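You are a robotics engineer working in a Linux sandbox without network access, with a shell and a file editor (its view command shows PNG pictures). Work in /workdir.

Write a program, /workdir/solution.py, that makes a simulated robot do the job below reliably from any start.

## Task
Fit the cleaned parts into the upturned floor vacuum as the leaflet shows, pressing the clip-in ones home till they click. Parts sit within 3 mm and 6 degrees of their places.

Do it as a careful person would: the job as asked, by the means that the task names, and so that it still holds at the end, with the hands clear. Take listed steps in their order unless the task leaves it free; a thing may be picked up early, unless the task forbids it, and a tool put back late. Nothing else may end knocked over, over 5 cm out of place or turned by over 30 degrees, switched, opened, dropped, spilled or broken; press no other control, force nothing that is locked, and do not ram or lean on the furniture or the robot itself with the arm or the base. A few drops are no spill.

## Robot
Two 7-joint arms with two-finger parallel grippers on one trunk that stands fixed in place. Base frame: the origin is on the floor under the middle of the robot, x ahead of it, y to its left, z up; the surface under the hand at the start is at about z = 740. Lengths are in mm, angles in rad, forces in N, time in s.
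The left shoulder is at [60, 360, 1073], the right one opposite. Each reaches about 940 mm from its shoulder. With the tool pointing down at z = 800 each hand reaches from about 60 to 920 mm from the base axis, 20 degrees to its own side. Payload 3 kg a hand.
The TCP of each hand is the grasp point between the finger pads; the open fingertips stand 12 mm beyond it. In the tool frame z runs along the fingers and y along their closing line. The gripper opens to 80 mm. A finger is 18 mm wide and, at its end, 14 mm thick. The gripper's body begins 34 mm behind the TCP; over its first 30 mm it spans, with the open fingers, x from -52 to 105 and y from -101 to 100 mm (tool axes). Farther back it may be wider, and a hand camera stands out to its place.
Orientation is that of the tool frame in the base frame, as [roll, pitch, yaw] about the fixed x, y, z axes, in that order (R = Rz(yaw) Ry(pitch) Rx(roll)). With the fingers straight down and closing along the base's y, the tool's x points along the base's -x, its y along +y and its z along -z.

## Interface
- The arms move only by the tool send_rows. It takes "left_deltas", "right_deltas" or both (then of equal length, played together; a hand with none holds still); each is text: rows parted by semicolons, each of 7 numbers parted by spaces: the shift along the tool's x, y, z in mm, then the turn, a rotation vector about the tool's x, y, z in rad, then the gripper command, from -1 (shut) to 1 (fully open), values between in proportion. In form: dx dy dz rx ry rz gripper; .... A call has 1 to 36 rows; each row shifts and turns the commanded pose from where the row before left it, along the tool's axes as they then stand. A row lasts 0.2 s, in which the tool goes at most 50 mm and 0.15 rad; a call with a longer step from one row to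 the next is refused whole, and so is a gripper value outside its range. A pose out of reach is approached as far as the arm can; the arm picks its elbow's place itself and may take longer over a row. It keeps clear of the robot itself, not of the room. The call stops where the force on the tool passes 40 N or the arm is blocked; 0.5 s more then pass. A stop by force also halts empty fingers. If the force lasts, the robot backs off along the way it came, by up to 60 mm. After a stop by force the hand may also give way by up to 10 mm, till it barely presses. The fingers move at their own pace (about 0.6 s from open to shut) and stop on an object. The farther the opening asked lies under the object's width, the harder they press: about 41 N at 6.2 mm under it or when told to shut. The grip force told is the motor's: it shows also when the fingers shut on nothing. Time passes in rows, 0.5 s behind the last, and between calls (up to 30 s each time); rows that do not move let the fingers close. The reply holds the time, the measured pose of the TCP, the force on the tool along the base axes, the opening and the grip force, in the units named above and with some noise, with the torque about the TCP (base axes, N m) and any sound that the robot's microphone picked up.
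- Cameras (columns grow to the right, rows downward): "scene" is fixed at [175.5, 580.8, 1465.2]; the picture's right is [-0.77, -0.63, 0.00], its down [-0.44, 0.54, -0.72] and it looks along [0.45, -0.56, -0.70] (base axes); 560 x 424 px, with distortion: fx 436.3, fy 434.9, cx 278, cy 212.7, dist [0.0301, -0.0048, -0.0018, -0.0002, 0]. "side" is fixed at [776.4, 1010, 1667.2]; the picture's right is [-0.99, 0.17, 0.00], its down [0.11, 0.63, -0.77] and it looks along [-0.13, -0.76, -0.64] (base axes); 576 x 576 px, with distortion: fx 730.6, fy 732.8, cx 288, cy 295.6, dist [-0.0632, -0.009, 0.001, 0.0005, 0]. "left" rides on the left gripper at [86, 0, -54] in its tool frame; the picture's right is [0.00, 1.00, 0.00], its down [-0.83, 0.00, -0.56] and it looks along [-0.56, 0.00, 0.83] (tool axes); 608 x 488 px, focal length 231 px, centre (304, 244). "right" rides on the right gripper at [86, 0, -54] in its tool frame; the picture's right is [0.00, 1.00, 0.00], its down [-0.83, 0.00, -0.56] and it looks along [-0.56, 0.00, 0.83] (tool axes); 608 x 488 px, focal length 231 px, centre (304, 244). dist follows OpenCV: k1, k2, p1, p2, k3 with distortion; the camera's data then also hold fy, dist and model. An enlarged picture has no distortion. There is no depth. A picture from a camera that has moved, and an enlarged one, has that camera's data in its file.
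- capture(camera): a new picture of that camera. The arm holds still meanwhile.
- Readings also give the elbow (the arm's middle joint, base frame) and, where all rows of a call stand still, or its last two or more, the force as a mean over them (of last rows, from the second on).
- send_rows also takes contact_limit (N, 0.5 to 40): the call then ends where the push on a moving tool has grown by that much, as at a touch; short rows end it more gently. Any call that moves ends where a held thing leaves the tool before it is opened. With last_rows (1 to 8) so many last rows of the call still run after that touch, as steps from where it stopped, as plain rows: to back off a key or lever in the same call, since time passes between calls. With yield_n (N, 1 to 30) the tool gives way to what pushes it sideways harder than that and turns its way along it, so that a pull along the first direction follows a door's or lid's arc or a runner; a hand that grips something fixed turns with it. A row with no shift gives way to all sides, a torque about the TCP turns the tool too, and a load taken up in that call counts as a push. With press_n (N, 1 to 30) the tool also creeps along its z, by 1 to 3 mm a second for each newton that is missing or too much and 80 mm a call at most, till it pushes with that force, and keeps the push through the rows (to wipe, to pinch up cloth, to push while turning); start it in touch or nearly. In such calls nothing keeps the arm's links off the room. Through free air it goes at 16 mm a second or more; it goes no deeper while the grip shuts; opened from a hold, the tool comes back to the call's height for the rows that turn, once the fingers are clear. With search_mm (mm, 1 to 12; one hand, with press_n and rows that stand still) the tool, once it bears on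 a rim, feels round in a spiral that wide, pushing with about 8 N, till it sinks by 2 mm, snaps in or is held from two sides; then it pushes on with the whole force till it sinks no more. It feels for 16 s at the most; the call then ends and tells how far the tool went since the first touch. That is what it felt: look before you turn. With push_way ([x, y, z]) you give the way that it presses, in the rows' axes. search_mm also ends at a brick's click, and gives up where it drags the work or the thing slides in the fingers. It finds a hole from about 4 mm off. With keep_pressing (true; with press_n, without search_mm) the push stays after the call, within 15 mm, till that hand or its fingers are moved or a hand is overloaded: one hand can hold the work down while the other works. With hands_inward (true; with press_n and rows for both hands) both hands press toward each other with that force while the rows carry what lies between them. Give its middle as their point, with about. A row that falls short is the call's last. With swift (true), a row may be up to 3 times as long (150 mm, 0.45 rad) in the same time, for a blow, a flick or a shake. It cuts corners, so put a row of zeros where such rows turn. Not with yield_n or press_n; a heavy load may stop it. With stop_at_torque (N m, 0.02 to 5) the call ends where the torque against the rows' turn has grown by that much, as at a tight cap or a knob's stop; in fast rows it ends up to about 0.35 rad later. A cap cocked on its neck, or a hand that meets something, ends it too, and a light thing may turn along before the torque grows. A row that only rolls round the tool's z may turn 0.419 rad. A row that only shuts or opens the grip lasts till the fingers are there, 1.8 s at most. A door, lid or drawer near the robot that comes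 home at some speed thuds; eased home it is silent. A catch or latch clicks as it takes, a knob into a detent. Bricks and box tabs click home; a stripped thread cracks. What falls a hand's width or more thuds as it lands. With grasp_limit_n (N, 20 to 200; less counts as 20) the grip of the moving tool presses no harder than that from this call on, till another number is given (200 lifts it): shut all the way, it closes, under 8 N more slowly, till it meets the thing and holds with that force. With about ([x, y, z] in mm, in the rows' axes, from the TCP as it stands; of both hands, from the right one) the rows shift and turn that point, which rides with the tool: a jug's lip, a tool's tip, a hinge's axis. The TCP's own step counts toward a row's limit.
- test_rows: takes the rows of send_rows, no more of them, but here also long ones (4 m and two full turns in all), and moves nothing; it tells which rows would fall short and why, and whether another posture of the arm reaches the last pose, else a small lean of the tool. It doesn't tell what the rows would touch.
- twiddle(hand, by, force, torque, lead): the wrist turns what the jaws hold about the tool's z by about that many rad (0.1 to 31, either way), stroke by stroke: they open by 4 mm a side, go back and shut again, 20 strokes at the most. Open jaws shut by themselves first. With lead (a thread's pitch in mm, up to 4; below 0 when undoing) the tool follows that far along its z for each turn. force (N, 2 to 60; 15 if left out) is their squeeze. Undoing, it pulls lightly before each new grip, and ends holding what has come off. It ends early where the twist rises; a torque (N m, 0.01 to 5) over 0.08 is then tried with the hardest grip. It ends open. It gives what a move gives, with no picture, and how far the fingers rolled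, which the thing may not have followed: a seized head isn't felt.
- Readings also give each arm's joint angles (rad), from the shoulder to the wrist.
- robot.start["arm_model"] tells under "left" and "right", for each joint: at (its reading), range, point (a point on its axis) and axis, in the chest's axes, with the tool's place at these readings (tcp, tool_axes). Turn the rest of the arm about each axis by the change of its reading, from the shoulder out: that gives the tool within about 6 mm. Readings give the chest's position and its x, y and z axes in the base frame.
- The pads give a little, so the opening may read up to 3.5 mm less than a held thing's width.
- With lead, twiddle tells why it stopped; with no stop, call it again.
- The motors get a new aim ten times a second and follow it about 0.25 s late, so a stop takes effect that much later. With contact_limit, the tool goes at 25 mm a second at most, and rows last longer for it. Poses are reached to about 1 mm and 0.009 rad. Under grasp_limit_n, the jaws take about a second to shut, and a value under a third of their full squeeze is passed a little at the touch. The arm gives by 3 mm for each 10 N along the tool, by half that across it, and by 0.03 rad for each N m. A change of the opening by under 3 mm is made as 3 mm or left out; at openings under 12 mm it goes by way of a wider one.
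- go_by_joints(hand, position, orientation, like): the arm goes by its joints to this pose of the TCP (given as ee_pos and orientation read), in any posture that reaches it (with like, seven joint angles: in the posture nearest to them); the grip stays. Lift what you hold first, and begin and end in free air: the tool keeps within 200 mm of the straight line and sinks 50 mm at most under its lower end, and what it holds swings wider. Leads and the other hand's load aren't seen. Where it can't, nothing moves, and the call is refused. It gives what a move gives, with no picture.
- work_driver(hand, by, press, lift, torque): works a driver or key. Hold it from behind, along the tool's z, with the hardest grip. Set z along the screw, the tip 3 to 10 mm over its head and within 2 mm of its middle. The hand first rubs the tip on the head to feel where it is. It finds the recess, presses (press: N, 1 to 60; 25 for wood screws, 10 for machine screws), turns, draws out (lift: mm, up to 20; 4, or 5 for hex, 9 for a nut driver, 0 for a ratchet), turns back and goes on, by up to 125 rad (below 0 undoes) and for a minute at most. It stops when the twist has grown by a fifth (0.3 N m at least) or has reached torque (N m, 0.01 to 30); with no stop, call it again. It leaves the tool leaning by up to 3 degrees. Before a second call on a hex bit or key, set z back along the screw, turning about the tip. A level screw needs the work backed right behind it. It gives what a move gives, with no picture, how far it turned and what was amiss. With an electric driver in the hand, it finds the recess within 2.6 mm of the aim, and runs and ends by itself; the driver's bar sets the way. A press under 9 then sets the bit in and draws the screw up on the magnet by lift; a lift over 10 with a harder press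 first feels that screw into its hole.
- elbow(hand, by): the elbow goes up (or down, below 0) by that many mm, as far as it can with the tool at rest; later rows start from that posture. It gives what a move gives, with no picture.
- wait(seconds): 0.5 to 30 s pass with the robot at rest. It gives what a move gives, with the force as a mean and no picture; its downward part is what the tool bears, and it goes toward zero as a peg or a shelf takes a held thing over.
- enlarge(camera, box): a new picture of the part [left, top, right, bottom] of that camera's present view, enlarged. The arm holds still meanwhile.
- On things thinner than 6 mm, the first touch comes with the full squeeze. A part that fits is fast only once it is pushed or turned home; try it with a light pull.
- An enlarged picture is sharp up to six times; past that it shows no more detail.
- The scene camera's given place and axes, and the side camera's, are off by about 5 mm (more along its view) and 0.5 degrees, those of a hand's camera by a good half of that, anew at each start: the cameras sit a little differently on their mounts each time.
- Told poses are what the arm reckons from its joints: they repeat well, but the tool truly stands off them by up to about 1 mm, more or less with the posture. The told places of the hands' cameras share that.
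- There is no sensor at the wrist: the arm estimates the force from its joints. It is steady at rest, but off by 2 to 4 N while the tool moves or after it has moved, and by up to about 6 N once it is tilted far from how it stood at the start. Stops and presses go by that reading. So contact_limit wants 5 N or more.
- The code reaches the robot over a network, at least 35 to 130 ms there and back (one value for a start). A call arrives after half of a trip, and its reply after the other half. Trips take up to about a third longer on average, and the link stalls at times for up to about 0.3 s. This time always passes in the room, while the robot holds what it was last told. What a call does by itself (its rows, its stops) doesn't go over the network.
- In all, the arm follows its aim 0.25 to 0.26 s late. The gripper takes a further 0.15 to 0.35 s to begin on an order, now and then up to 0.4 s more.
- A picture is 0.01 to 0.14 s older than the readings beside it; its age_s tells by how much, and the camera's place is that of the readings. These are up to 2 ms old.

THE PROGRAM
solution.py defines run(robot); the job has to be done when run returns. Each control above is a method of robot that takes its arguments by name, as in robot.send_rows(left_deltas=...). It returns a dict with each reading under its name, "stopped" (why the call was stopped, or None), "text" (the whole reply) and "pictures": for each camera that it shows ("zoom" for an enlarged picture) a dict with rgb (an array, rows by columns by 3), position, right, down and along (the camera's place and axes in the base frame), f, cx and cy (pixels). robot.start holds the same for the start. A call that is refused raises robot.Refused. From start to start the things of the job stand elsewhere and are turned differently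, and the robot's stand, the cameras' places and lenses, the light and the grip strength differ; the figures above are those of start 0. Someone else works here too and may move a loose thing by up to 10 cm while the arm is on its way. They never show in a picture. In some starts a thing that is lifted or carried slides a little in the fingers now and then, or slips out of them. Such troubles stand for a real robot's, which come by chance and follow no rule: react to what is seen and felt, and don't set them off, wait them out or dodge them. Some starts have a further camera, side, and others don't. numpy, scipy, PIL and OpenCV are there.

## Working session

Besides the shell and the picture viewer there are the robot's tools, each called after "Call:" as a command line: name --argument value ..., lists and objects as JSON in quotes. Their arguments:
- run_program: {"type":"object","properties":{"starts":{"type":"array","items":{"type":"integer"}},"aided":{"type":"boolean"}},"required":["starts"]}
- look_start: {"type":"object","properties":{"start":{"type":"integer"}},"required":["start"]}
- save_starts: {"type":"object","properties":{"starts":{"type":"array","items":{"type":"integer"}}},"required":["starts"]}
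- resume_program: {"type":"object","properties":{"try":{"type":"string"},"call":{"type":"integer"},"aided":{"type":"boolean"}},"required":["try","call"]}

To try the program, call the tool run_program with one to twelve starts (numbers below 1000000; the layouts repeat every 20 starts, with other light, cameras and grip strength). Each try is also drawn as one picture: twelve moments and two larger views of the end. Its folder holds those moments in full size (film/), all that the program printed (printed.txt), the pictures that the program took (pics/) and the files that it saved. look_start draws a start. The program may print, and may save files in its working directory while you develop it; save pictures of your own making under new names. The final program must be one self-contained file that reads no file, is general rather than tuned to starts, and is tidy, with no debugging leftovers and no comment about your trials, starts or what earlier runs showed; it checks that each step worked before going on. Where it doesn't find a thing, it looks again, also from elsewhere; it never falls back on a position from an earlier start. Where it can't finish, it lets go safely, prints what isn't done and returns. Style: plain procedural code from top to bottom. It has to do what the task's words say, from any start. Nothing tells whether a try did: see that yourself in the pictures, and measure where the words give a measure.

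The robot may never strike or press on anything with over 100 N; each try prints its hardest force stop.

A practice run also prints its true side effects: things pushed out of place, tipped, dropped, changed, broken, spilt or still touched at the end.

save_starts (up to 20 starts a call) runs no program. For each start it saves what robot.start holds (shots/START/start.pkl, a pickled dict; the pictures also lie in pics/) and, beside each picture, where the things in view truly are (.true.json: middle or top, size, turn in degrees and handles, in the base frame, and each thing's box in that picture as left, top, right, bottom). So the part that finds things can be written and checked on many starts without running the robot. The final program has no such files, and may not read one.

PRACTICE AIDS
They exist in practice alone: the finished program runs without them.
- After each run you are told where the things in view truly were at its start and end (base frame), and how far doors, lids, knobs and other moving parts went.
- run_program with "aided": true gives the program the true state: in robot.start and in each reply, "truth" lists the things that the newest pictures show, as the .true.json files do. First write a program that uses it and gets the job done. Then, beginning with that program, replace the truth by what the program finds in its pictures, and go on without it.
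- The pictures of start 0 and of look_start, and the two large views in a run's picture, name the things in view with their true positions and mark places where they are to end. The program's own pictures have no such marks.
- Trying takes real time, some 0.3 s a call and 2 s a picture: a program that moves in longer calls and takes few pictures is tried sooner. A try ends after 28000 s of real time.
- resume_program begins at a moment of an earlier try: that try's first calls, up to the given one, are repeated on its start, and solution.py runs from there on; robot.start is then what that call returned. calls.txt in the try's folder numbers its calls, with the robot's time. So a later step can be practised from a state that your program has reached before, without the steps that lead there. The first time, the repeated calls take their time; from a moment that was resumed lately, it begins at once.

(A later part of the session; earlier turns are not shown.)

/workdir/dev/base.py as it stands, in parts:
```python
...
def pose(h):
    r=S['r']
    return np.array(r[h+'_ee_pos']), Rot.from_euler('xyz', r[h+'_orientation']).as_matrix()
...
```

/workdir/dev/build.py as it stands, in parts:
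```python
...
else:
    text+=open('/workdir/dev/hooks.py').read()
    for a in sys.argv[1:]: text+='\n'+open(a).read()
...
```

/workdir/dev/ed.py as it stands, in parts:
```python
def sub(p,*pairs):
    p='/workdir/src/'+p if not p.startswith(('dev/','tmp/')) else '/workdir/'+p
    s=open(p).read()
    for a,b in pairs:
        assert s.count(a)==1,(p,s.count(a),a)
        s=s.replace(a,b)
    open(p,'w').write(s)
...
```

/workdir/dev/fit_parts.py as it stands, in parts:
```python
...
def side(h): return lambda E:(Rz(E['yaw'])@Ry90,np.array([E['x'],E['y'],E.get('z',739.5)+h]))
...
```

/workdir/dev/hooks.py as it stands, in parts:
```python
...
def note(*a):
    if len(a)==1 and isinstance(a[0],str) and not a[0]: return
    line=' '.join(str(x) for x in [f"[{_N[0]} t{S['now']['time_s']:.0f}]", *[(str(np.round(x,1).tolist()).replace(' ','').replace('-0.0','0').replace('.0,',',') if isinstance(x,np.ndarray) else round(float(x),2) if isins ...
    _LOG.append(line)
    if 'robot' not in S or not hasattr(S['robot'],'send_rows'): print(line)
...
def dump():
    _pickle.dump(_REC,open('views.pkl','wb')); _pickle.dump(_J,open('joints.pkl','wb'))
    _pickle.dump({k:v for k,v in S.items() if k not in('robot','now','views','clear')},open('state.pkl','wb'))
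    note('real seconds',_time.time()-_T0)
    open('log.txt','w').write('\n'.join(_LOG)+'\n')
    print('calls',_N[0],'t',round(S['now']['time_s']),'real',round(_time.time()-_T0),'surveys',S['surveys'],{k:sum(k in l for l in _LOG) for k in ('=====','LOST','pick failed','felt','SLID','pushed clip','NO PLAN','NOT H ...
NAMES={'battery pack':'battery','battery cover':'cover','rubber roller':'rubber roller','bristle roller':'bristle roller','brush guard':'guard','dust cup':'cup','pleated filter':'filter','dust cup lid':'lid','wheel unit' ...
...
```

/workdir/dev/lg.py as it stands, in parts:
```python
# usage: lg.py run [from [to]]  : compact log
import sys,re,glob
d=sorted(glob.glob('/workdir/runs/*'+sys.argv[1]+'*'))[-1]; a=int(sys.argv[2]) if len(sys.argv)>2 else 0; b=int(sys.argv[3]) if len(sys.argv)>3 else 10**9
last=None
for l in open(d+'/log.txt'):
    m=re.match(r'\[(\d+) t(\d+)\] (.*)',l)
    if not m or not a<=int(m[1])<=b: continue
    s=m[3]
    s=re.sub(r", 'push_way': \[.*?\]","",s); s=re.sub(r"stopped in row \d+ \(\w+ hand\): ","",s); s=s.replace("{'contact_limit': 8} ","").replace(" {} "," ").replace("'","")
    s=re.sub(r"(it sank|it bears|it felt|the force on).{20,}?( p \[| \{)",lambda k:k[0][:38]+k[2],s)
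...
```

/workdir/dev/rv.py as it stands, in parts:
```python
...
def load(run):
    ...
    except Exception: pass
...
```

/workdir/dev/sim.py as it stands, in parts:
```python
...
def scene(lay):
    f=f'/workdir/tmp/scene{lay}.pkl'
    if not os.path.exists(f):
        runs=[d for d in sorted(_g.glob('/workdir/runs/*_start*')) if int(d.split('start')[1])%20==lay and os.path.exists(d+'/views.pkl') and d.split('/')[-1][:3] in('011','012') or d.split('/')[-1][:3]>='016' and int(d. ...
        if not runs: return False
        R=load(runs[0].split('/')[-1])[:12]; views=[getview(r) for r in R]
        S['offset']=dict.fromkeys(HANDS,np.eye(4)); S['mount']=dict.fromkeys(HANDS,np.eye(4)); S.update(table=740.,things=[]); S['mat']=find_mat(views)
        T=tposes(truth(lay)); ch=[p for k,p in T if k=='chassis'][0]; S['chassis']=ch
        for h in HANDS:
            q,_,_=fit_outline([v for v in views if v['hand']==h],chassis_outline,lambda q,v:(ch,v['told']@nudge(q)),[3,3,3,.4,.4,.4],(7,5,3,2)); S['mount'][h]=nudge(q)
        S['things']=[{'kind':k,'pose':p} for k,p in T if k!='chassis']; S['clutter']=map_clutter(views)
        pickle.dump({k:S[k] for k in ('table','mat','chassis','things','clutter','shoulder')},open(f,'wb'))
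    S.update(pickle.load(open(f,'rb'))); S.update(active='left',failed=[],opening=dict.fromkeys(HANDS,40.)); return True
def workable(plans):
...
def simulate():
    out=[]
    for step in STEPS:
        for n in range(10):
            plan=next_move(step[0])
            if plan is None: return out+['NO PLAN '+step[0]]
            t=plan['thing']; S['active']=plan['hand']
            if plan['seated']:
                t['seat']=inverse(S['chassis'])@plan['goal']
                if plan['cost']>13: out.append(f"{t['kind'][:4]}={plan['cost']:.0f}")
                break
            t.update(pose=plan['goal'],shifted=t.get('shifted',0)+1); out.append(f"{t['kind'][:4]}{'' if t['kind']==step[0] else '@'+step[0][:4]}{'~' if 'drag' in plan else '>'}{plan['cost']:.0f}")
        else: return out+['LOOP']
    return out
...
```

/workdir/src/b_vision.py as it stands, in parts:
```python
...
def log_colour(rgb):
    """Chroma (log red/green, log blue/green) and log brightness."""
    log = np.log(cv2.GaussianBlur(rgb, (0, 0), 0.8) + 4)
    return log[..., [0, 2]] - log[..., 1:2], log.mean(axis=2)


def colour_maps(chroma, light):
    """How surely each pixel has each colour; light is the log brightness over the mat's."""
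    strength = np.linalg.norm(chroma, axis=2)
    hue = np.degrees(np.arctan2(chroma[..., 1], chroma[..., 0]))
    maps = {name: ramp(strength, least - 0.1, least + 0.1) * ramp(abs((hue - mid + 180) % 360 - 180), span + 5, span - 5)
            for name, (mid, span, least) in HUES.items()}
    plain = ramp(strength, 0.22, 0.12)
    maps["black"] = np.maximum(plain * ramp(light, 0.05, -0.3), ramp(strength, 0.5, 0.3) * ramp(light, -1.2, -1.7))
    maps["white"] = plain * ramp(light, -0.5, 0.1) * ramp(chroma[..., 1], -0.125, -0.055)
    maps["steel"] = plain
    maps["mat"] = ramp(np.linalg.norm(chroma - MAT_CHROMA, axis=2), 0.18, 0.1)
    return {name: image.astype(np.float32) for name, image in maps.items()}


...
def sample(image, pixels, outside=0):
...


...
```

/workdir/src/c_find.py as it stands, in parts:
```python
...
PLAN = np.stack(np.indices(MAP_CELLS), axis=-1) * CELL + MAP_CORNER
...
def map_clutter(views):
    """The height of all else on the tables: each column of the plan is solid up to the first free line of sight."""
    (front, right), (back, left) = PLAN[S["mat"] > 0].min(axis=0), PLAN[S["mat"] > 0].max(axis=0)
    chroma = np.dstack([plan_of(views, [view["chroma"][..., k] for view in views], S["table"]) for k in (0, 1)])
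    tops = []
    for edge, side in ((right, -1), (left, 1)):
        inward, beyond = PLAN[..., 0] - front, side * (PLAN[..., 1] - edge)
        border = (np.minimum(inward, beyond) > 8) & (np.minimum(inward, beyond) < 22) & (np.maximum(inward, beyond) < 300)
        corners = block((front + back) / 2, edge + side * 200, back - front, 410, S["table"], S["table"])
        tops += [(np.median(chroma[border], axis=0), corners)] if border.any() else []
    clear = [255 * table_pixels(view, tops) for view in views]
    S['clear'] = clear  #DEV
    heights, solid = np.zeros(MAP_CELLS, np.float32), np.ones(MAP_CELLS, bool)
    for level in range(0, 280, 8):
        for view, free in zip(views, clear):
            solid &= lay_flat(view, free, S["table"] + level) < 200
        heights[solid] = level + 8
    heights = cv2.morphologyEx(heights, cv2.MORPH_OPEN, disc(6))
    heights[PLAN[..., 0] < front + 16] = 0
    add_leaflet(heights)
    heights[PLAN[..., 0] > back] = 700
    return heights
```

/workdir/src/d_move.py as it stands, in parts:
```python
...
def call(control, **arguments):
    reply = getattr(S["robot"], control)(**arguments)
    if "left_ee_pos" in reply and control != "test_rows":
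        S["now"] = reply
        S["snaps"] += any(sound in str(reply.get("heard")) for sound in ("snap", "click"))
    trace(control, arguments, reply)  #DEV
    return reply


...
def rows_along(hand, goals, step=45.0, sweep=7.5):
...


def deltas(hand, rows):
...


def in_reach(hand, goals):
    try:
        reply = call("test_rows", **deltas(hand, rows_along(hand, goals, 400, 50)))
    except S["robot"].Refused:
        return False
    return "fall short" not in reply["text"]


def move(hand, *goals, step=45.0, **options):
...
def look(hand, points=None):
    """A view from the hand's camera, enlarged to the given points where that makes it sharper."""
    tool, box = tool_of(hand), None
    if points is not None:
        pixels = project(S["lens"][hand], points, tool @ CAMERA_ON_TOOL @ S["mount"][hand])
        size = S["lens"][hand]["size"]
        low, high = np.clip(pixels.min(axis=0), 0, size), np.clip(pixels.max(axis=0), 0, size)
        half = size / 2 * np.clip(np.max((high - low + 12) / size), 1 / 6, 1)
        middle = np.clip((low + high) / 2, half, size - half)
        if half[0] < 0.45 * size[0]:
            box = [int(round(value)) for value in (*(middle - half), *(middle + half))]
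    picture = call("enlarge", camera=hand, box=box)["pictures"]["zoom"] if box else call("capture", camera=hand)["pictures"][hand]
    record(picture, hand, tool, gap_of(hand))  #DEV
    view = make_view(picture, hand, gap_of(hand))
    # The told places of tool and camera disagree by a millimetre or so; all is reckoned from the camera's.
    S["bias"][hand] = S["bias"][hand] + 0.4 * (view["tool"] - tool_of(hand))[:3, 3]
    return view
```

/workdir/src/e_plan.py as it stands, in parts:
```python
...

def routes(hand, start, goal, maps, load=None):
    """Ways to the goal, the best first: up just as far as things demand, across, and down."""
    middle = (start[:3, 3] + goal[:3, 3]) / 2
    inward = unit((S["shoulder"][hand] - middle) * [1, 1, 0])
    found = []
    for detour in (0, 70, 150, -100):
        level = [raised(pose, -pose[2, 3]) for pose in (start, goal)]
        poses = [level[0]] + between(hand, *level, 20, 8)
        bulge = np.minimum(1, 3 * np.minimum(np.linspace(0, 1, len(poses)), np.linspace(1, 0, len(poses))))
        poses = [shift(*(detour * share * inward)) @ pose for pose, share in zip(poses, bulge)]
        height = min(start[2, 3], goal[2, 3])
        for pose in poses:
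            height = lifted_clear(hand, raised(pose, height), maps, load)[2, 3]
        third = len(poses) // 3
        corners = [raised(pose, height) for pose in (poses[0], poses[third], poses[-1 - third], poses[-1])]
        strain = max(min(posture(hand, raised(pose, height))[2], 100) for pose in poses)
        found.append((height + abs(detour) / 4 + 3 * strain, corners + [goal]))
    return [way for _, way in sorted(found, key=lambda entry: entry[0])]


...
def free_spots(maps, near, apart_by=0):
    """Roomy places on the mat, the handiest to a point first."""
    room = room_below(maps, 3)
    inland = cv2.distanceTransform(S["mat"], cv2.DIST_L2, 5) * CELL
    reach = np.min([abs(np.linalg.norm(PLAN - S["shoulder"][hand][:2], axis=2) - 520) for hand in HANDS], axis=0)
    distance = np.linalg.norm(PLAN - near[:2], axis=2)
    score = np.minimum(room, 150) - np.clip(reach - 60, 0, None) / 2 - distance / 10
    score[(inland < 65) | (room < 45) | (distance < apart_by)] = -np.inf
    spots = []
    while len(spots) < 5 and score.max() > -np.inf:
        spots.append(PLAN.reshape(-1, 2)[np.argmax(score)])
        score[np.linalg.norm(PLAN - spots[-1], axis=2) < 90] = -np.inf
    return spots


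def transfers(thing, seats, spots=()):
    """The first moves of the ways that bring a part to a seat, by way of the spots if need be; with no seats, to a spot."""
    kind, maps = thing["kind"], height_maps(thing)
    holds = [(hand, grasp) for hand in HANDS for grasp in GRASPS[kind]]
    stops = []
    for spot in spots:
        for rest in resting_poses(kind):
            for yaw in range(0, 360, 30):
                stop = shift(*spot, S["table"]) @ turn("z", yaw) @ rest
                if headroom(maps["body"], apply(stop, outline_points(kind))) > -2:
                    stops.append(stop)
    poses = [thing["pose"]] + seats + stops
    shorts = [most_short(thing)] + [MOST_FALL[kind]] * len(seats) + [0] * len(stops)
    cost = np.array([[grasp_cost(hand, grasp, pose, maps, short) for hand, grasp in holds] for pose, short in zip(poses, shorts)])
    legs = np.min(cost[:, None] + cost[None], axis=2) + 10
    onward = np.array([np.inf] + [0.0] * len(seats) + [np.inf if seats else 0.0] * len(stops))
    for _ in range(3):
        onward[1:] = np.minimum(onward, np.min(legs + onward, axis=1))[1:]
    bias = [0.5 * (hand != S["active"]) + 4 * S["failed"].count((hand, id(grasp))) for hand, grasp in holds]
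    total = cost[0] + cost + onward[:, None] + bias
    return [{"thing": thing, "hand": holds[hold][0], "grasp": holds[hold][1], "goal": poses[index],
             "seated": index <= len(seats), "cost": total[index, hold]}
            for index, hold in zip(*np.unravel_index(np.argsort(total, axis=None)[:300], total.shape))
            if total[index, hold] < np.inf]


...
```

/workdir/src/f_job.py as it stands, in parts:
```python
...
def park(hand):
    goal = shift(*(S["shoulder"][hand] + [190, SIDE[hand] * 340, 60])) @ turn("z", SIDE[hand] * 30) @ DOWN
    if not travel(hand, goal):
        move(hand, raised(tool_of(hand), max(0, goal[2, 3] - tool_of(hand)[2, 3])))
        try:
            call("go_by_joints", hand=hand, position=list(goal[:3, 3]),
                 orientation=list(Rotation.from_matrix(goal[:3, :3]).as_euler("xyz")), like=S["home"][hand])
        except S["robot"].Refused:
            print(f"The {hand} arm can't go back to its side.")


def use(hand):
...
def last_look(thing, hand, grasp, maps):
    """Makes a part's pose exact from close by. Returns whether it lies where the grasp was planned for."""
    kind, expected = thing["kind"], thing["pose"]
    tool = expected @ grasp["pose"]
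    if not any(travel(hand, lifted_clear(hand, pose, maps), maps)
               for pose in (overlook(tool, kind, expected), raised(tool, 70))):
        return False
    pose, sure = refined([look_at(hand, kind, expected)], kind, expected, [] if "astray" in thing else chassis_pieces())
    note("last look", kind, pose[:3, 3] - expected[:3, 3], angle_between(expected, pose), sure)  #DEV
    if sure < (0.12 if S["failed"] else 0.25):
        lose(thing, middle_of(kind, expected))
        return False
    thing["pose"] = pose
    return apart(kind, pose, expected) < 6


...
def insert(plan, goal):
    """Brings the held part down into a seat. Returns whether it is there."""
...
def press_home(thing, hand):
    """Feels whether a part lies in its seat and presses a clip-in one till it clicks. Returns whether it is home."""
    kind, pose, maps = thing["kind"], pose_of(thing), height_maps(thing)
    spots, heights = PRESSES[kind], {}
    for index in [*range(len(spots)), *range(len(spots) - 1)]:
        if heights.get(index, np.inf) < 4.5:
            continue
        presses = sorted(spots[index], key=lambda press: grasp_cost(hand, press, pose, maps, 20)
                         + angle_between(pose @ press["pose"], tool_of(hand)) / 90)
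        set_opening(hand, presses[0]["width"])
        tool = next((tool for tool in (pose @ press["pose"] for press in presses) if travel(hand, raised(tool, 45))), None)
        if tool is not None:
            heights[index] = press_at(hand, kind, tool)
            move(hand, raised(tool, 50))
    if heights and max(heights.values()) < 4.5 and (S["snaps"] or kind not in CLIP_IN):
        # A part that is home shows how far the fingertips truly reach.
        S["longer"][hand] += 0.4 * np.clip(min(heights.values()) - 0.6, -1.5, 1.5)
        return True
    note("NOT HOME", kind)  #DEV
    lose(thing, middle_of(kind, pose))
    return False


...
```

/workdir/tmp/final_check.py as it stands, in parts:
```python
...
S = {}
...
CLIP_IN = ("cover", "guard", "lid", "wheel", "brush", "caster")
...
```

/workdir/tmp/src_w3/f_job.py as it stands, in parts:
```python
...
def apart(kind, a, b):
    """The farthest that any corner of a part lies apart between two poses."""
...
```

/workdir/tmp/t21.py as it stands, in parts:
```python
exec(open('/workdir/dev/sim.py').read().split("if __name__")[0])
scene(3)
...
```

```bash
cd /workdir && python3 - <<'E'
import sys; sys.path.insert(0,'dev')
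from ed import *
sub('d_move.py',
('''    reply = getattr(S["robot"], control)(**arguments)
    if "left_ee_pos"''','''    """Uses one of the robot's controls and keeps its readings. A refusal counts as a stop."""
    try:
        reply = getattr(S["robot"], control)(**arguments)
    except S["robot"].Refused as refusal:
        reply = {"stopped": f"refused: {refusal}"}
        note("REFUSED", control, refusal)  #DEV
        return reply  #DEV
    if "left_ee_pos"'''),
('''    try:
        reply = call("test_rows", **deltas(hand, rows_along(hand, goals, 400, 50)))
    except S["robot"].Refused:
        return False
    return "fall short" not in reply["text"]
''','''    reply = call("test_rows", **deltas(hand, rows_along(hand, goals, 400, 50)))
    return "text" in reply and "fall short" not in reply["text"]
'''),
('''    picture = call("enlarge", camera=hand, box=box)["pictures"]["zoom"] if box else call("capture", camera=hand)["pictures"][hand]
''','''    pictures = call("enlarge", camera=hand, box=box).get("pictures") if box else None
    picture = pictures["zoom"] if pictures else call("capture", camera=hand)["pictures"][hand]
'''))
sub('f_job.py',
('''        try:
            call("go_by_joints", hand=hand, position=list(goal[:3, 3]),
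                 orientation=list(Rotation.from_matrix(goal[:3, :3]).as_euler("xyz")), like=S["home"][hand])
        except S["robot"].Refused:
            print(f"The {hand} arm can't go back to its side.")
''','''        note("BY JOINTS")  #DEV
        call("go_by_joints", hand=hand, position=list(goal[:3, 3]),
             orientation=list(Rotation.from_matrix(goal[:3, :3]).as_euler("xyz")), like=S["home"][hand])
'''),
('''    if sure < (0.12 if S["failed"] else 0.25):''','''    if sure < (0.12 if S["failed"] or apart(kind, pose, expected) < 3.5 else 0.25):'''),
('''    if heights and max(heights.values()) < 4.5 and (S["snaps"] or kind not in CLIP_IN):''',
 '''    if heights and all(-3 < height < 4.5 for height in heights.values()) and (S["snaps"] or kind not in CLIP_IN):'''))
sub('dev/hooks.py',("'leant',","'leant','REFUSED','BY JOINTS',"))
E
grep -a -h pressed runs/02[24]*/log.txt | python3 -c "
import sys,re,collections
d=collections.defaultdict(list)
for l in sys.stdin:
    m=re.search(r'pressed ([a-z ]+) \[[^,]*,[^,]*,([^\]]*)\].* (\d+)$',l)
    if m: d[m[1],min(int(m[3]),1)].append(float(m[2]))
for k,v in sorted(d.items()): print(k,len(v),min(v),sorted(v)[len(v)//2],max(v))
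"; python3 dev/build.py
```

```text
('battery', 0) 26 -0.7 0.4 2.0
('bristle roller', 0) 52 0.0 0.5 2.0
('brush', 0) 46 0.9 1.6 2.0
('brush', 1) 25 -0.4 0.6 1.0
('caster', 0) 24 0.9 1.9 11.2
('caster', 1) 14 0.1 0.7 1.4
('cover', 0) 26 0.8 1.6 3.1
('cover', 1) 13 -0.4 0.5 2.1
('cup', 0) 26 0.4 0.7 0.9
('filter', 0) 26 0.5 1.1 2.0
('guard', 0) 26 1.4 1.9 2.6
('guard', 1) 13 0.2 0.7 1.1
('lid', 0) 26 1.9 2.1 2.5
('lid', 1) 13 0.5 0.9 1.3
('rubber roller', 0) 54 -0.5 0.4 13.9
('wheel', 0) 52 0.8 1.7 2.1
('wheel', 1) 26 -0.2 0.6 1.0
1807 lines
```

Call:
run_program --starts '[140,141,142,143,144,145,146,147,148,149]'

```text
start 140: the simulator could not run this start; take another

start 141: the program ran to its end; ended at 1107 s after 648 calls; force stops 2, the hardest at 40 N; side effects: none; picture: runs/025_start141/film.png
truly, at the start (base frame, mm): floor vacuum chassis middle [522.0, 166.0, 773.0], turned -91.0 degrees; bristle roller middle [315.0, 171.0, 754.0], turned -97.0 degrees; rubber roller middle [362.0, 347.0, 754.0], turned -169.0 degrees; battery pack middle [539.0, -31.0, 750.0], turned -87.0 degrees; dust cup middle [371.0, -77.0, 762.0], turned -91.0 degrees; pleated filter middle [305.0, -166.0, 757.0], turned 174.0 degrees; brush guard middle [478.0, 440.0, 746.0], turned 178.0 degrees; wheel unit middle [631.0, 422.0, 755.0], turned -67.0 degrees; wheel unit middle [337.0, 438.0, 755.0], turned -30.0 degrees; battery cover middle [543.0, -215.0, 747.0], turned -95.0 degrees; ball caster middle [292.0, -81.0, 752.0], turned 113.0 degrees; corner brush middle [632.0, -32.0, 748.0], turned -62.0 degrees; corner brush middle [719.0, -188.0, 748.0], turned 123.0 degrees; dust cup lid middle [463.0, -61.0, 746.0], turned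 -96.0 degrees; leaflet middle [793.0, 140.0, 873.0], turned -90.0 degrees; red label bottle middle [529.0, -350.0, 800.0], turned -90.0 degrees
truly, at the end (base frame, mm): floor vacuum chassis middle [522.0, 166.0, 773.0], turned -91.0 degrees; bristle roller middle [514.0, 167.0, 785.0], turned -91.0 degrees; rubber roller middle [547.0, 166.0, 785.0], turned -91.0 degrees; battery pack middle [458.0, 168.0, 784.0], turned -91.0 degrees; dust cup middle [607.0, 165.0, 784.0], turned -91.0 degrees; pleated filter middle [606.0, 130.0, 783.0], turned -91.0 degrees; brush guard middle [530.0, 166.0, 801.0], turned 89.0 degrees; wheel unit middle [533.0, 270.0, 794.0], turned -91.0 degrees; wheel unit middle [528.0, 62.0, 794.0], turned -91.0 degrees; battery cover middle [458.0, 168.0, 802.0], turned -91.0 degrees; ball caster middle [409.0, 169.0, 803.0], turned -166.0 degrees; corner brush middle [443.0, 78.0, 806.0], turned -90.0 degrees; corner brush middle [446.0, 242.0, 806.0], turned -91.0 degrees; dust cup lid middle [607.0, 165.0, 809.0], turned -91.0 degrees
All parts are fitted.
calls 648 t 1107 real 1819 surveys 1 {'=====': 16, 'felt': 1, 'passed its limit': 2}

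start 142: the simulator could not run this start; take another

start 143: the program ran to its end; ended at 1245 s after 698 calls; force stops 0; side effects: none; picture: runs/025_start143/film.png
truly, at the start (base frame, mm): floor vacuum chassis middle [416.0, 87.0, 773.0], turned 0.0 degrees; bristle roller middle [339.0, 393.0, 754.0], turned 130.0 degrees; rubber roller middle [444.0, 379.0, 754.0], turned -87.0 degrees; battery pack middle [607.0, 7.0, 750.0], turned -1.0 degrees; dust cup middle [380.0, -169.0, 762.0], turned -90.0 degrees; pleated filter middle [318.0, -118.0, 757.0], turned 6.0 degrees; brush guard middle [524.0, 365.0, 746.0], turned -90.0 degrees; wheel unit middle [612.0, 161.0, 755.0], turned -78.0 degrees; wheel unit middle [625.0, 293.0, 755.0], turned -25.0 degrees; battery cover middle [548.0, -236.0, 747.0], turned -81.0 degrees; ball caster middle [460.0, -311.0, 752.0], turned 145.0 degrees; corner brush middle [619.0, -104.0, 748.0], turned -70.0 degrees; corner brush middle [740.0, -239.0, 748.0], turned -150.0 degrees; dust cup lid middle [452.0, -131.0, 746.0], turned -92.0 degrees; caster stand middle [449.0, -255.0, 749.0], turned -90.0 degrees; red label bottle middle [529.0, -400.0, 800.0], turned -90.0 degrees
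truly, at the end (base frame, mm): floor vacuum chassis middle [418.0, 89.0, 773.0], turned -1.0 degrees; bristle roller middle [418.0, 81.0, 785.0], turned 178.0 degrees; rubber roller middle [419.0, 113.0, 785.0], turned -1.0 degrees; battery pack middle [416.0, 25.0, 784.0], turned -1.0 degrees; dust cup middle [419.0, 174.0, 784.0], turned -2.0 degrees; pleated filter middle [455.0, 173.0, 783.0], turned -2.0 degrees; brush guard middle [418.0, 97.0, 801.0], turned -1.0 degrees; wheel unit middle [522.0, 94.0, 794.0], turned 179.0 degrees; wheel unit middle [-23.0, -194.0, 61.0], turned -72.0 degrees; battery cover middle [416.0, 25.0, 802.0], turned 178.0 degrees; ball caster middle [460.0, -311.0, 752.0], turned 145.0 degrees; corner brush middle [619.0, -104.0, 748.0], turned -70.0 degrees; corner brush middle [740.0, -239.0, 748.0], turned -150.0 degrees; dust cup lid middle [419.0, 174.0, 809.0], turned -2.0 degrees
Not fitted: wheel, caster, brush, brush
calls 698 t 1245 real 2025 surveys 3 {'=====': 14, 'LOST': 1, 'felt': 2, 'SLID': 1, 'NO PLAN': 2, 'again': 3, 'MISSING': 2, '] out of reach': 2, 'thud': 1}

start 144: the program did not end by itself; ended at 91 s after 69 calls; force stops 0; side effects: none; picture: runs/025_start144/film.png
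truly, at the start (base frame, mm): floor vacuum chassis middle [489.0, -60.0, 773.0], turned -90.0 degrees; bristle roller middle [359.0, 236.0, 754.0], turned 105.0 degrees; rubber roller middle [432.0, 207.0, 754.0], turned -87.0 degrees; battery pack middle [564.0, -265.0, 750.0], turned -93.0 degrees; dust cup middle [339.0, -408.0, 762.0], turned 20.0 degrees; pleated filter middle [360.0, -288.0, 757.0], turned -157.0 degrees; brush guard middle [518.0, 246.0, 746.0], turned -84.0 degrees; wheel unit middle [671.0, 221.0, 755.0], turned -148.0 degrees; wheel unit middle [709.0, 343.0, 755.0], turned -20.0 degrees; battery cover middle [543.0, -404.0, 747.0], turned -85.0 degrees; ball caster middle [623.0, -248.0, 752.0], turned -5.0 degrees; corner brush middle [643.0, -334.0, 748.0], turned 103.0 degrees; corner brush middle [779.0, -366.0, 748.0], turned -68.0 degrees; dust cup lid middle [459.0, -279.0, 746.0], turned -88.0 degrees; caster stand middle [449.0, -405.0, 749.0], turned -90.0 degrees; leaflet middle [793.0, -60.0, 873.0], turned -90.0 degrees
truly, at the end (base frame, mm): floor vacuum chassis middle [489.0, -60.0, 773.0], turned -90.0 degrees; bristle roller middle [359.0, 236.0, 754.0], turned 105.0 degrees; rubber roller middle [432.0, 207.0, 754.0], turned -87.0 degrees; battery pack middle [564.0, -265.0, 750.0], turned -93.0 degrees; dust cup middle [339.0, -408.0, 762.0], turned 20.0 degrees; pleated filter middle [360.0, -288.0, 757.0], turned -157.0 degrees; brush guard middle [518.0, 246.0, 746.0], turned -84.0 degrees; wheel unit middle [671.0, 221.0, 755.0], turned -148.0 degrees; wheel unit middle [709.0, 343.0, 755.0], turned -20.0 degrees; battery cover middle [543.0, -404.0, 747.0], turned -85.0 degrees; ball caster middle [623.0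, -248.0, 752.0], turned -5.0 degrees; corner brush middle [643.0, -334.0, 748.0], turned 103.0 degrees; corner brush middle [779.0, -366.0, 748.0], turned -68.0 degrees; dust cup lid middle [459.0, -279.0, 746.0], turned -88.0 degrees; leaflet middle [793.0, -60.0, 873.0], turned -90.0 degrees; caster stand middle [449.0, -405.0, 749.0], turned -90.0 degrees

start 145: the program ran to its end; ended at 1225 s after 689 calls; force stops 3, the hardest at 46 N; side effects: none; picture: runs/025_start145/film.png
truly, at the start (base frame, mm): floor vacuum chassis middle [426.0, 106.0, 773.0], turned -168.0 degrees; bristle roller middle [411.0, 400.0, 754.0], turned -81.0 degrees; rubber roller middle [480.0, 366.0, 754.0], turned -90.0 degrees; battery pack middle [651.0, 48.0, 750.0], turned 6.0 degrees; dust cup middle [370.0, -161.0, 762.0], turned -65.0 degrees; pleated filter middle [523.0, -323.0, 757.0], turned 112.0 degrees; brush guard middle [624.0, 418.0, 746.0], turned 15.0 degrees; wheel unit middle [655.0, 145.0, 755.0], turned -141.0 degrees; wheel unit middle [789.0, 399.0, 755.0], turned 7.0 degrees; battery cover middle [615.0, -268.0, 747.0], turned -93.0 degrees; ball caster middle [794.0, -180.0, 752.0], turned 42.0 degrees; corner brush middle [667.0, -124.0, 748.0], turned -178.0 degrees; corner brush middle [714.0, -236.0, 748.0], turned 3.0 degrees; dust cup lid middle [525.0, -129.0, 746.0], turned 5.0 degrees; caster stand middle [499.0, -255.0, 749.0], turned -90.0 degrees; red label bottle middle [579.0, -400.0, 800.0], turned -90.0 degrees
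truly, at the end (base frame, mm): floor vacuum chassis middle [427.0, 106.0, 773.0], turned -168.0 degrees; bristle roller middle [425.0, 114.0, 785.0], turned 12.0 degrees; rubber roller middle [431.0, 82.0, 785.0], turned 12.0 degrees; battery pack middle [413.0, 169.0, 784.0], turned 12.0 degrees; dust cup middle [445.0, 23.0, 784.0], turned -168.0 degrees; pleated filter middle [410.0, 16.0, 783.0], turned 12.0 degrees; brush guard middle [428.0, 98.0, 801.0], turned 12.0 degrees; wheel unit middle [530.0, 119.0, 794.0], turned 12.0 degrees; wheel unit middle [327.0, 77.0, 794.0], turned 12.0 degrees; battery cover middle [414.0, 169.0, 802.0], turned -168.0 degrees; ball caster middle [404.0, 217.0, 803.0], turned 69.0 degrees; corner brush middle [322.0, 164.0, 806.0], turned -167.0 degrees; corner brush middle [483.0, 198.0, 806.0], turned -169.0 degrees; dust cup lid middle [445.0, 23.0, 809.0], turned -168.0 degrees
All parts are fitted.
calls 689 t 1224 real 1920 surveys 1 {'=====': 18, 'pushed clip': 2, 'passed its limit': 3}

start 146: the program ran to its end; ended at 1202 s after 664 calls; force stops 1, the hardest at 40 N; side effects: none; picture: runs/025_start146/film.png
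truly, at the start (base frame, mm): floor vacuum chassis middle [592.0, 93.0, 773.0], turned -91.0 degrees; bristle roller middle [408.0, 358.0, 754.0], turned 80.0 degrees; rubber roller middle [481.0, 346.0, 754.0], turned -88.0 degrees; battery pack middle [570.0, -136.0, 750.0], turned -78.0 degrees; dust cup middle [390.0, -141.0, 762.0], turned -166.0 degrees; pleated filter middle [379.0, -34.0, 757.0], turned -12.0 degrees; brush guard middle [603.0, 402.0, 746.0], turned -96.0 degrees; wheel unit middle [732.0, 429.0, 755.0], turned 159.0 degrees; wheel unit middle [668.0, 246.0, 755.0], turned -172.0 degrees; battery cover middle [602.0, -257.0, 747.0], turned 4.0 degrees; ball caster middle [368.0, -272.0, 752.0], turned 170.0 degrees; corner brush middle [660.0, -145.0, 748.0], turned -68.0 degrees; corner brush middle [819.0, -254.0, 748.0], turned -92.0 degrees; dust cup lid middle [501.0, -129.0, 746.0], turned -85.0 degrees; caster stand middle [499.0, -255.0, 749.0], turned -90.0 degrees; trigger head middle [477.0, -395.0, 772.0], turned 0.0 degrees
truly, at the end (base frame, mm): floor vacuum chassis middle [592.0, 93.0, 773.0], turned -91.0 degrees; bristle roller middle [584.0, 94.0, 785.0], turned 89.0 degrees; rubber roller middle [617.0, 93.0, 785.0], turned -91.0 degrees; battery pack middle [529.0, 93.0, 784.0], turned -91.0 degrees; dust cup middle [678.0, 91.0, 784.0], turned -91.0 degrees; pleated filter middle [677.0, 56.0, 783.0], turned 89.0 degrees; brush guard middle [600.0, 93.0, 801.0], turned -91.0 degrees; wheel unit middle [598.0, -11.0, 794.0], turned -91.0 degrees; wheel unit middle [602.0, 197.0, 794.0], turned 89.0 degrees; battery cover middle [528.0, 94.0, 802.0], turned 89.0 degrees; ball caster middle [479.0, 95.0, 803.0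], turned 104.0 degrees; corner brush middle [506.0, 17.0, 806.0], turned 149.0 degrees; corner brush middle [509.0, 181.0, 806.0], turned 149.0 degrees; dust cup lid middle [678.0, 91.0, 809.0], turned -91.0 degrees
All parts are fitted.
calls 664 t 1202 real 1939 surveys 1 {'=====': 17, 'felt': 2, 'again': 1, 'passed its limit': 1}

start 147: the program ran to its end; ended at 1357 s after 769 calls; force stops 0; side effects: none; picture: runs/025_start147/film.png
truly, at the start (base frame, mm): floor vacuum chassis middle [470.0, -69.0, 773.0], turned 178.0 degrees; bristle roller middle [451.0, 203.0, 754.0], turned -77.0 degrees; rubber roller middle [365.0, 231.0, 754.0], turned 89.0 degrees; battery pack middle [569.0, -327.0, 750.0], turned -141.0 degrees; dust cup middle [424.0, -285.0, 762.0], turned -90.0 degrees; pleated filter middle [353.0, -289.0, 757.0], turned -68.0 degrees; brush guard middle [558.0, 245.0, 746.0], turned 82.0 degrees; wheel unit middle [818.0, 216.0, 755.0], turned -92.0 degrees; wheel unit middle [678.0, 123.0, 755.0], turned 153.0 degrees; battery cover middle [624.0, -436.0, 747.0], turned 81.0 degrees; ball caster middle [649.0, -284.0, 752.0], turned -79.0 degrees; corner brush middle [678.0, -199.0, 748.0], turned -10.0 degrees; corner brush middle [744.0, -397.0, 748.0], turned -15.0 degrees; dust cup lid middle [369.0, -420.0, 746.0], turned -42.0 degrees; caster stand middle [499.0, -405.0, 749.0], turned -90.0 degrees; red label bottle middle [579.0, -550.0, 800.0], turned -90.0 degrees
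truly, at the end (base frame, mm): floor vacuum chassis middle [470.0, -69.0, 773.0], turned 178.0 degrees; bristle roller middle [472.0, -60.0, 785.0], turned -2.0 degrees; rubber roller middle [470.0, -93.0, 785.0], turned -2.0 degrees; battery pack middle [474.0, -5.0, 784.0], turned 177.0 degrees; dust cup middle [468.0, -154.0, 784.0], turned 178.0 degrees; pleated filter middle [431.0, -152.0, 783.0], turned -2.0 degrees; brush guard middle [470.0, -77.0, 801.0], turned 178.0 degrees; wheel unit middle [366.0, -73.0, 794.0], turned 178.0 degrees; wheel unit middle [574.0, -81.0, 794.0], turned 178.0 degrees; battery cover middle [473.0, -5.0, 802.0], turned -2.0 degrees; ball caster middle [475.0, 44.0, 803.0], turned 62.0 degrees; corner brush middle [396.0, 20.0, 806.0], turned 58.0 degrees; corner brush middle [560.0, 13.0, 806.0], turned 58.0 degrees; dust cup lid middle [468.0, -154.0, 809.0], turned 177.0 degrees; green label bottle middle [494.0, -630.0, 800.0], turned -90.0 degrees; trigger head middle [477.0, -545.0, 772.0], turned 0.0 degrees
All parts are fitted.
calls 769 t 1357 real 2070 surveys 1 {'=====': 19, 'pick failed': 1, 'felt': 1, 'again': 1, '] out of reach': 3}

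start 148: the program ran to its end; ended at 1242 s after 726 calls; force stops 0; side effects: none; picture: runs/025_start148/film.png
truly, at the start (base frame, mm): floor vacuum chassis middle [567.0, -51.0, 773.0], turned -95.0 degrees; bristle roller middle [410.0, 229.0, 754.0], turned -63.0 degrees; rubber roller middle [497.0, 185.0, 754.0], turned -93.0 degrees; battery pack middle [571.0, -287.0, 750.0], turned -91.0 degrees; dust cup middle [433.0, -287.0, 762.0], turned -84.0 degrees; pleated filter middle [403.0, -398.0, 757.0], turned 42.0 degrees; brush guard middle [573.0, 243.0, 746.0], turned -89.0 degrees; wheel unit middle [673.0, 235.0, 755.0], turned -13.0 degrees; wheel unit middle [813.0, 207.0, 755.0], turned 3.0 degrees; battery cover middle [601.0, -400.0, 747.0], turned -90.0 degrees; ball caster middle [346.0, -265.0, 752.0], turned 23.0 degrees; corner brush middle [672.0, -279.0, 748.0], turned -81.0 degrees; corner brush middle [694.0, -431.0, 748.0], turned -69.0 degrees; dust cup lid middle [512.0, -292.0, 746.0], turned -88.0 degrees; caster stand middle [499.0, -405.0, 749.0], turned -90.0 degrees; trigger head middle [477.0, -545.0, 772.0], turned 0.0 degrees
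truly, at the end (base frame, mm): floor vacuum chassis middle [567.0, -52.0, 773.0], turned -95.0 degrees; bristle roller middle [560.0, -51.0, 785.0], turned -95.0 degrees; rubber roller middle [591.0, -54.0, 785.0], turned -95.0 degrees; battery pack middle [503.0, -47.0, 784.0], turned -95.0 degrees; dust cup middle [651.0, -60.0, 784.0], turned -95.0 degrees; brush guard middle [575.0, -53.0, 801.0], turned -95.0 degrees; wheel unit middle [567.0, -156.0, 794.0], turned -95.0 degrees; wheel unit middle [584.0, 51.0, 794.0], turned -95.0 degrees; battery cover middle [503.0, -47.0, 802.0], turned -95.0 degrees; ball caster middle [455.0, -43.0, 803.0], turned 161.0 degrees; corner brush middle [476.0, -123.0, 806.0], turned 145.0 degrees; corner brush middle [496.0, 28.0, 806.0], turned -95.0 degrees; dust cup lid middle [651.0, -60.0, 809.0], turned -95.0 degrees; green label bottle middle [494.0, -630.0, 800.0], turned -90.0 degrees; trigger head middle [477.0, -545.0, 772.0], turned 0.0 degrees
All parts are fitted.
calls 726 t 1242 real 2003 surveys 1 {'=====': 18, 'LOST': 1, 'felt': 4, 'again': 4, 'thud': 1}

start 149: the program ran to its end; ended at 1218 s after 703 calls; force stops 0; side effects: none; picture: runs/025_start149/film.png
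truly, at the start (base frame, mm): floor vacuum chassis middle [502.0, 86.0, 773.0], turned -87.0 degrees; bristle roller middle [355.0, 443.0, 754.0], turned -27.0 degrees; rubber roller middle [299.0, 150.0, 754.0], turned 81.0 degrees; battery pack middle [618.0, -102.0, 750.0], turned -172.0 degrees; dust cup middle [374.0, -135.0, 762.0], turned -90.0 degrees; pleated filter middle [299.0, -231.0, 757.0], turned -18.0 degrees; brush guard middle [506.0, 345.0, 746.0], turned -83.0 degrees; wheel unit middle [689.0, 420.0, 755.0], turned -10.0 degrees; wheel unit middle [621.0, 296.0, 755.0], turned 149.0 degrees; battery cover middle [543.0, -261.0, 747.0], turned -83.0 degrees; ball caster middle [538.0, -138.0, 752.0], turned 106.0 degrees; corner brush middle [279.0, -56.0, 748.0], turned -151.0 degrees; corner brush middle [732.0, -206.0, 748.0], turned -162.0 degrees; dust cup lid middle [454.0, -140.0, 746.0], turned -90.0 degrees; leaflet middle [793.0, 93.0, 873.0], turned -91.0 degrees; red label bottle middle [529.0, -400.0, 800.0], turned -90.0 degrees
truly, at the end (base frame, mm): floor vacuum chassis middle [502.0, 87.0, 773.0], turned -87.0 degrees; bristle roller middle [495.0, 86.0, 785.0], turned -87.0 degrees; rubber roller middle [527.0, 88.0, 785.0], turned 93.0 degrees; battery pack middle [439.0, 84.0, 784.0], turned -87.0 degrees; dust cup middle [588.0, 91.0, 784.0], turned -87.0 degrees; pleated filter middle [589.0, 56.0, 783.0], turned 92.0 degrees; brush guard middle [510.0, 87.0, 801.0], turned -87.0 degrees; wheel unit middle [505.0, 191.0, 794.0], turned -87.0 degrees; wheel unit middle [516.0, -17.0, 794.0], turned -87.0 degrees; battery cover middle [439.0, 83.0, 802.0], turned 93.0 degrees; ball caster middle [390.0, 81.0,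 803.0], turned 164.0 degrees; corner brush middle [421.0, 4.0, 806.0], turned 153.0 degrees; corner brush middle [421.0, 156.0, 806.0], turned -87.0 degrees; dust cup lid middle [588.0, 91.0, 809.0], turned -87.0 degrees
All parts are fitted.
calls 703 t 1218 real 1981 surveys 1 {'=====': 18, 'LOST': 1, 'felt': 1, 'SLID': 1, 'again': 1}
```

```bash
cd /workdir; free -m; cat /sys/fs/cgroup/memory.max /sys/fs/cgroup/memory.events 2>/dev/null; ls runs/025_start144 runs/025_start14[02] 2>&1 | tr '\n' ' '; cat runs/025_start144/printed.txt | tail -5; tail -3 runs/025_start144/calls.txt; python3 dev/lg.py 025_start143 440 570 | grep -v -E "test_rows|ELBOW|by: 200" | cut -c1-170; df -h /workdir | tail -1; du -sh runs
```

```text
               total        used        free      shared  buff/cache   available
Mem:            3984         368        3256          13         590        3616
Swap:              0           0           0
runs/025_start140: pics printed.txt solution.py  runs/025_start142: pics printed.txt solution.py  runs/025_start144: calls.txt film film.png pics printed.txt solution.py 67 87.1 s test_rows
68 91.0 s send_rows
69 91.1 s enlarge
444 held wheel still [0,0,0] 0.8 slid [-0.2,0,0,0.6] 0.82  gap 76.0
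445 laid wheel [0.2,-0.5,-0.6]
450 ===== wheel left [0,0,50,0,0,-90.0] [520.8,94.9,764.4] True 1.53
456 last look wheel [-1,-0.6,0] 0.36 0.49
463 gripped wheel 18.0 [0.9,0.1,0,0.2,0,0.1] pushed [-0.2,-0.4] 0.8
466 the held thing left the tool p [349,-118.3,876.0] F [-1.8,1.8,1.2] gap 0.0
467 {heard: thud} p [349.1,-118.1,875.9] F [-0.5,1.6,1.1] gap 23.0
468 LOST wheel [350.3,-119,855.9]
488 again wheel 4 [(0.03, True), (0.03, True), (0.02, False)] at [314, 96, 796] tilt 4
527 chassis found 0.9 [(np.float32(-0.222), 0.72), (np.float32(-0.118), 0.48)]
527 leaflet 700.0 -118.0 298.0 0.0
547 again wheel 4 [(0.03, True), (0.03, True), (0.01, False)] at [316, 100, 795] tilt 5
547 survey [418.8,88.9,797.9,0,0,-1.4] wheel:0.88@606,190 brush:0.50@618,-96 caster:0.47@476,-321 brush:0.31@748,-235 MISSING [wheel]
552 ===== wheel left [-9,0,30.3,69.3,-69.3,-69.3] [304.8,-137.8,754.9] False 25.82
557 last look wheel [0.3,0.4,0.0] 0.08 0.84
564 gripped wheel 59.3 [-0.4,0.5,-0.1,-0.1,0.4,-0.3] pushed [0.4,0] 0.63
568 held wheel still [0,0,0] 0.7 slid [0.1,0,-0.3,-0.6] 0.74  gap 59.3
569 laid wheel [0.9,-0.2,-0.4]
/dev/vda        252G  5.1G   77G   7% /
3.6G	runs
```

```bash
cd /workdir && grep -a "=====" runs/025_start143/log.txt | sed -n 9,11p | cut -c1-120; grep -n '"colours"\|"rgb"' src/*.py | cut -c1-170; rm -rf runs/00[1-8]_* runs/01[345]_* 2>/dev/null; du -sh runs
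```

```text
[389 t671] ===== wheel left [-8,0,24,0,-57,0.0] [538.8,315.8,754.9] False 23.87 
[420 t715] ===== wheel left [-8,0,24,-85.9,0,158.2] [314,-166,739.9] False 12.89 
[450 t784] ===== wheel left [0,0,50,0,0,-90.0] [520.8,94.9,764.4] True 1.53 
src/b_vision.py:36:    rgb = picture["rgb"].astype(np.float32)
src/b_vision.py:48:    view = {"rgb": rgb, "chroma": chroma - cast, "light": light - level, "colours": colour_maps(chroma - cast, light - level),
src/b_vision.py:78:    mask = np.zeros(view["rgb"].shape[:2], np.uint8)
src/b_vision.py:132:        free = np.ones(view["rgb"].shape[:2], np.uint8)
src/b_vision.py:174:    profile = sum(sample(view["rgb"], line + k * sideways) for k in (-1.5, 0, 1.5)) / 3
src/b_vision.py:181:            member[colours == colour] = sample(view["colours"][colour], line[colours == colour])
src/c_find.py:39:    return plan_of(views, [view["colours"][colour] for view in views], z, hiding)
src/c_find.py:125:    return np.max([view["colours"][colour] for colour, _ in SHAPES[kind] if colour != "steel"], axis=0)
src/c_find.py:138:        rated.append(view["colours"][colour][area].mean() if area.any() else 1.0)
src/c_find.py:140:    telling = next((view["colours"][colour] for colour, _ in SHAPES[kind] if colour in HUES), own)
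src/c_find.py:205:        shown = sample(np.where(open_pixels(view, known), view["colours"][colour], np.float32(0.35)), project(view, grid), 0.35)
src/c_find.py:290:    free = cv2.morphologyEx((view["colours"]["mat"] > 0.5).astype(np.uint8), cv2.MORPH_OPEN, np.ones((3, 3)))
src/f_job.py:559:        S["lens"][hand] = {"f": view["f"], "centre": view["centre"], "size": np.array(view["rgb"].shape[1::-1])}
3.4G	runs
```

```bash
cd /workdir && python3 - <<'E'
import sys; sys.path.insert(0,'dev')
from ed import *
sub('b_vision.py',
('''    return {name: image.astype(np.float32) for name, image in maps.items()}
''','''    return {name: np.round(255 * image).astype(np.uint8) for name, image in maps.items()}


def share_of(view, colour):
    return view["colours"][colour] / np.float32(255)
'''),
('''    rgb = picture["rgb"].astype(np.float32)
    chroma, light = log_colour(rgb)
''','''    chroma, light = log_colour(picture["rgb"])
'''),
('''cv2.GaussianBlur(rgb, (0, 0), 0.8) + 4)''','''cv2.GaussianBlur(rgb.astype(np.float32), (0, 0), 0.8) + 4)'''),
('''    view = {"rgb": rgb, "chroma": chroma - cast, "light": light - level, "colours": colour_maps(chroma - cast, light - level),
''','''    chroma, light = chroma - np.float32(cast), light - np.float32(level)
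    view = {"rgb": picture["rgb"], "chroma": chroma, "light": light, "colours": colour_maps(chroma, light),
'''),
('''    profile = sum(sample(view["rgb"], line + k * sideways) for k in (-1.5, 0, 1.5)) / 3
''','''    rgb = view["rgb"].astype(np.float32)
    profile = sum(sample(rgb, line + k * sideways) for k in (-1.5, 0, 1.5)) / 3
'''),
('''sample(view["colours"][colour], line''','''sample(share_of(view, colour), line'''))
sub('c_find.py',
('''[view["colours"][colour] for view in views], z''','''(share_of(view, colour) for view in views), z'''),
('''np.max([view["colours"][colour] for''','''np.max([share_of(view, colour) for'''),
('''rated.append(view["colours"][colour][area]''','''rated.append(share_of(view, colour)[area]'''),
('''next((view["colours"][colour] for''','''next((share_of(view, colour) for'''),
('''known), view["colours"][colour], np''','''known), share_of(view, colour), np'''),
('''(view["colours"]["mat"] > 0.5)''','''(share_of(view, "mat") > 0.5)'''))
sub('e_plan.py',
('''def routes(hand, start, goal, maps, load=None):
    """Ways to the goal, the best first: up just as far as things demand, across, and down."""
''','''def near_edge(x):
    """By how much a place is too near the table's front or back edge for a part that slips there to stay on the table."""
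    return np.clip(170 - np.minimum(x - S["front"], S["back"] + 60 - x), 0, None)


def routes(hand, start, goal, maps, load=None):
    """Ways to the goal, the best first: up just as far as things demand, across, and down."""
'''),
('''        found.append((height + abs(detour) / 4 + 3 * strain, corners + [goal]))
''','''        risk = 0 if load is None else np.mean([near_edge(pose[0, 3]) for pose in poses])
        found.append((height + abs(detour) / 4 + 3 * strain + 4 * risk, corners + [goal]))
'''),
('''    score = np.minimum(room, 150) - np.clip(reach - 60, 0, None) / 2 - distance / 10
''','''    score = np.minimum(room, 150) - np.clip(reach - 60, 0, None) / 2 - distance / 10 - near_edge(PLAN[..., 0]) / 3
'''),
('''    legs = np.min(''','''    cost[1 + len(seats):] += np.reshape([near_edge(stop[0, 3]) / 30 for stop in stops], (-1, 1))
    legs = np.min('''))
sub('c_find.py',
('''    (front, right), (back, left) = PLAN[S["mat"] > 0].min(axis=0), PLAN[S["mat"] > 0].max(axis=0)
''','''    (front, right), (back, left) = PLAN[S["mat"] > 0].min(axis=0), PLAN[S["mat"] > 0].max(axis=0)
    S["front"], S["back"] = front, back
'''))
sub('dev/hooks.py',("'real',round(_time.time()-_T0),","'real',round(_time.time()-_T0),'MB',__import__('resource').getrusage(0).ru_maxrss//1024,"))
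sub('dev/sim.py',("    S.update(pickle.load(open(f,'rb')));","    S.update(pickle.load(open(f,'rb'))); S['front'],S['back']=np.sort(PLAN[S['mat']>0][:,0])[[0,-1]];"),
("{plan['cost']:.0f}\")\n        else","{plan['cost']:.0f}\"+f\"[{plan['goal'][0,3]-S['front']:.0f}]\")\n        else"))
E
(OMP_NUM_THREADS=1 python3 dev/sim.py 0 1 2 3 4 5 6 7 8 9 > tmp/sim_a.txt 2>&1 & OMP_NUM_THREADS=1 python3 dev/sim.py 10 11 12 13 14 15 16 17 18 19 > tmp/sim_b.txt 2>&1; wait); cat tmp/sim_a.txt tmp/sim_b.txt
```

```text
0 whee>15[232] whee>23[352] whee>13[236] (22s)
1 whee>13[172] whee>24[294] whee>14[172] (21s)
2 whee~-6[402] whee>26[264] whee>13[338] cast>12[307] (23s)
3 whee>24[278] whee>13[350] whee>27[381] whee>14[326] cast>24[311] (31s)
4 whee>14[212] whee>29[344] whee>13[352] (21s)
5 whee>23[205] whee>13[220] whee>27[295] whee>14[298] cast>18[220] (29s)
6 whee>27[450] whee>15[246] whee>34[186] whee>13[302] (33s)
7 whee>14[220] whee>24[427] whee>13[316] cast>12[201] (23s)
8 whee>23[219] whee>13[374] whee>26[414] whee>13[324] (33s)
9 whee>18[382] whee>27[395] whee>14[318] cast>12[305] (25s)
10 whee>15[162] whee>24[425] whee>13[342] cast>18[245] (23s)
11 whee>27[281] whee>14[306] whee>26[357] whee>13[344] (27s)
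12 bris=14 guar~-7[258] whee>14[244] whee>24[437] whee>14[344] (24s)
13 whee>14[412] whee>30[302] whee>13[390] (20s)
14 filt~1[131] whee>13[362] whee>23[423] whee>13[366] cast>19[227] (22s)
15 whee>13[240] whee>23[206] whee>13[340] cast>13[357] (26s)
16 whee>25[228] whee>13[254] cast>10[295] (16s)
17 batt=18 whee>13[242] whee>26[238] whee>13[312] (22s)
18 whee>23[344] whee>13[366] whee>26[260] whee>13[346] brus~-8[502] (32s)
19 whee>15[148] whee>24[262] whee>13[336] (20s)
```

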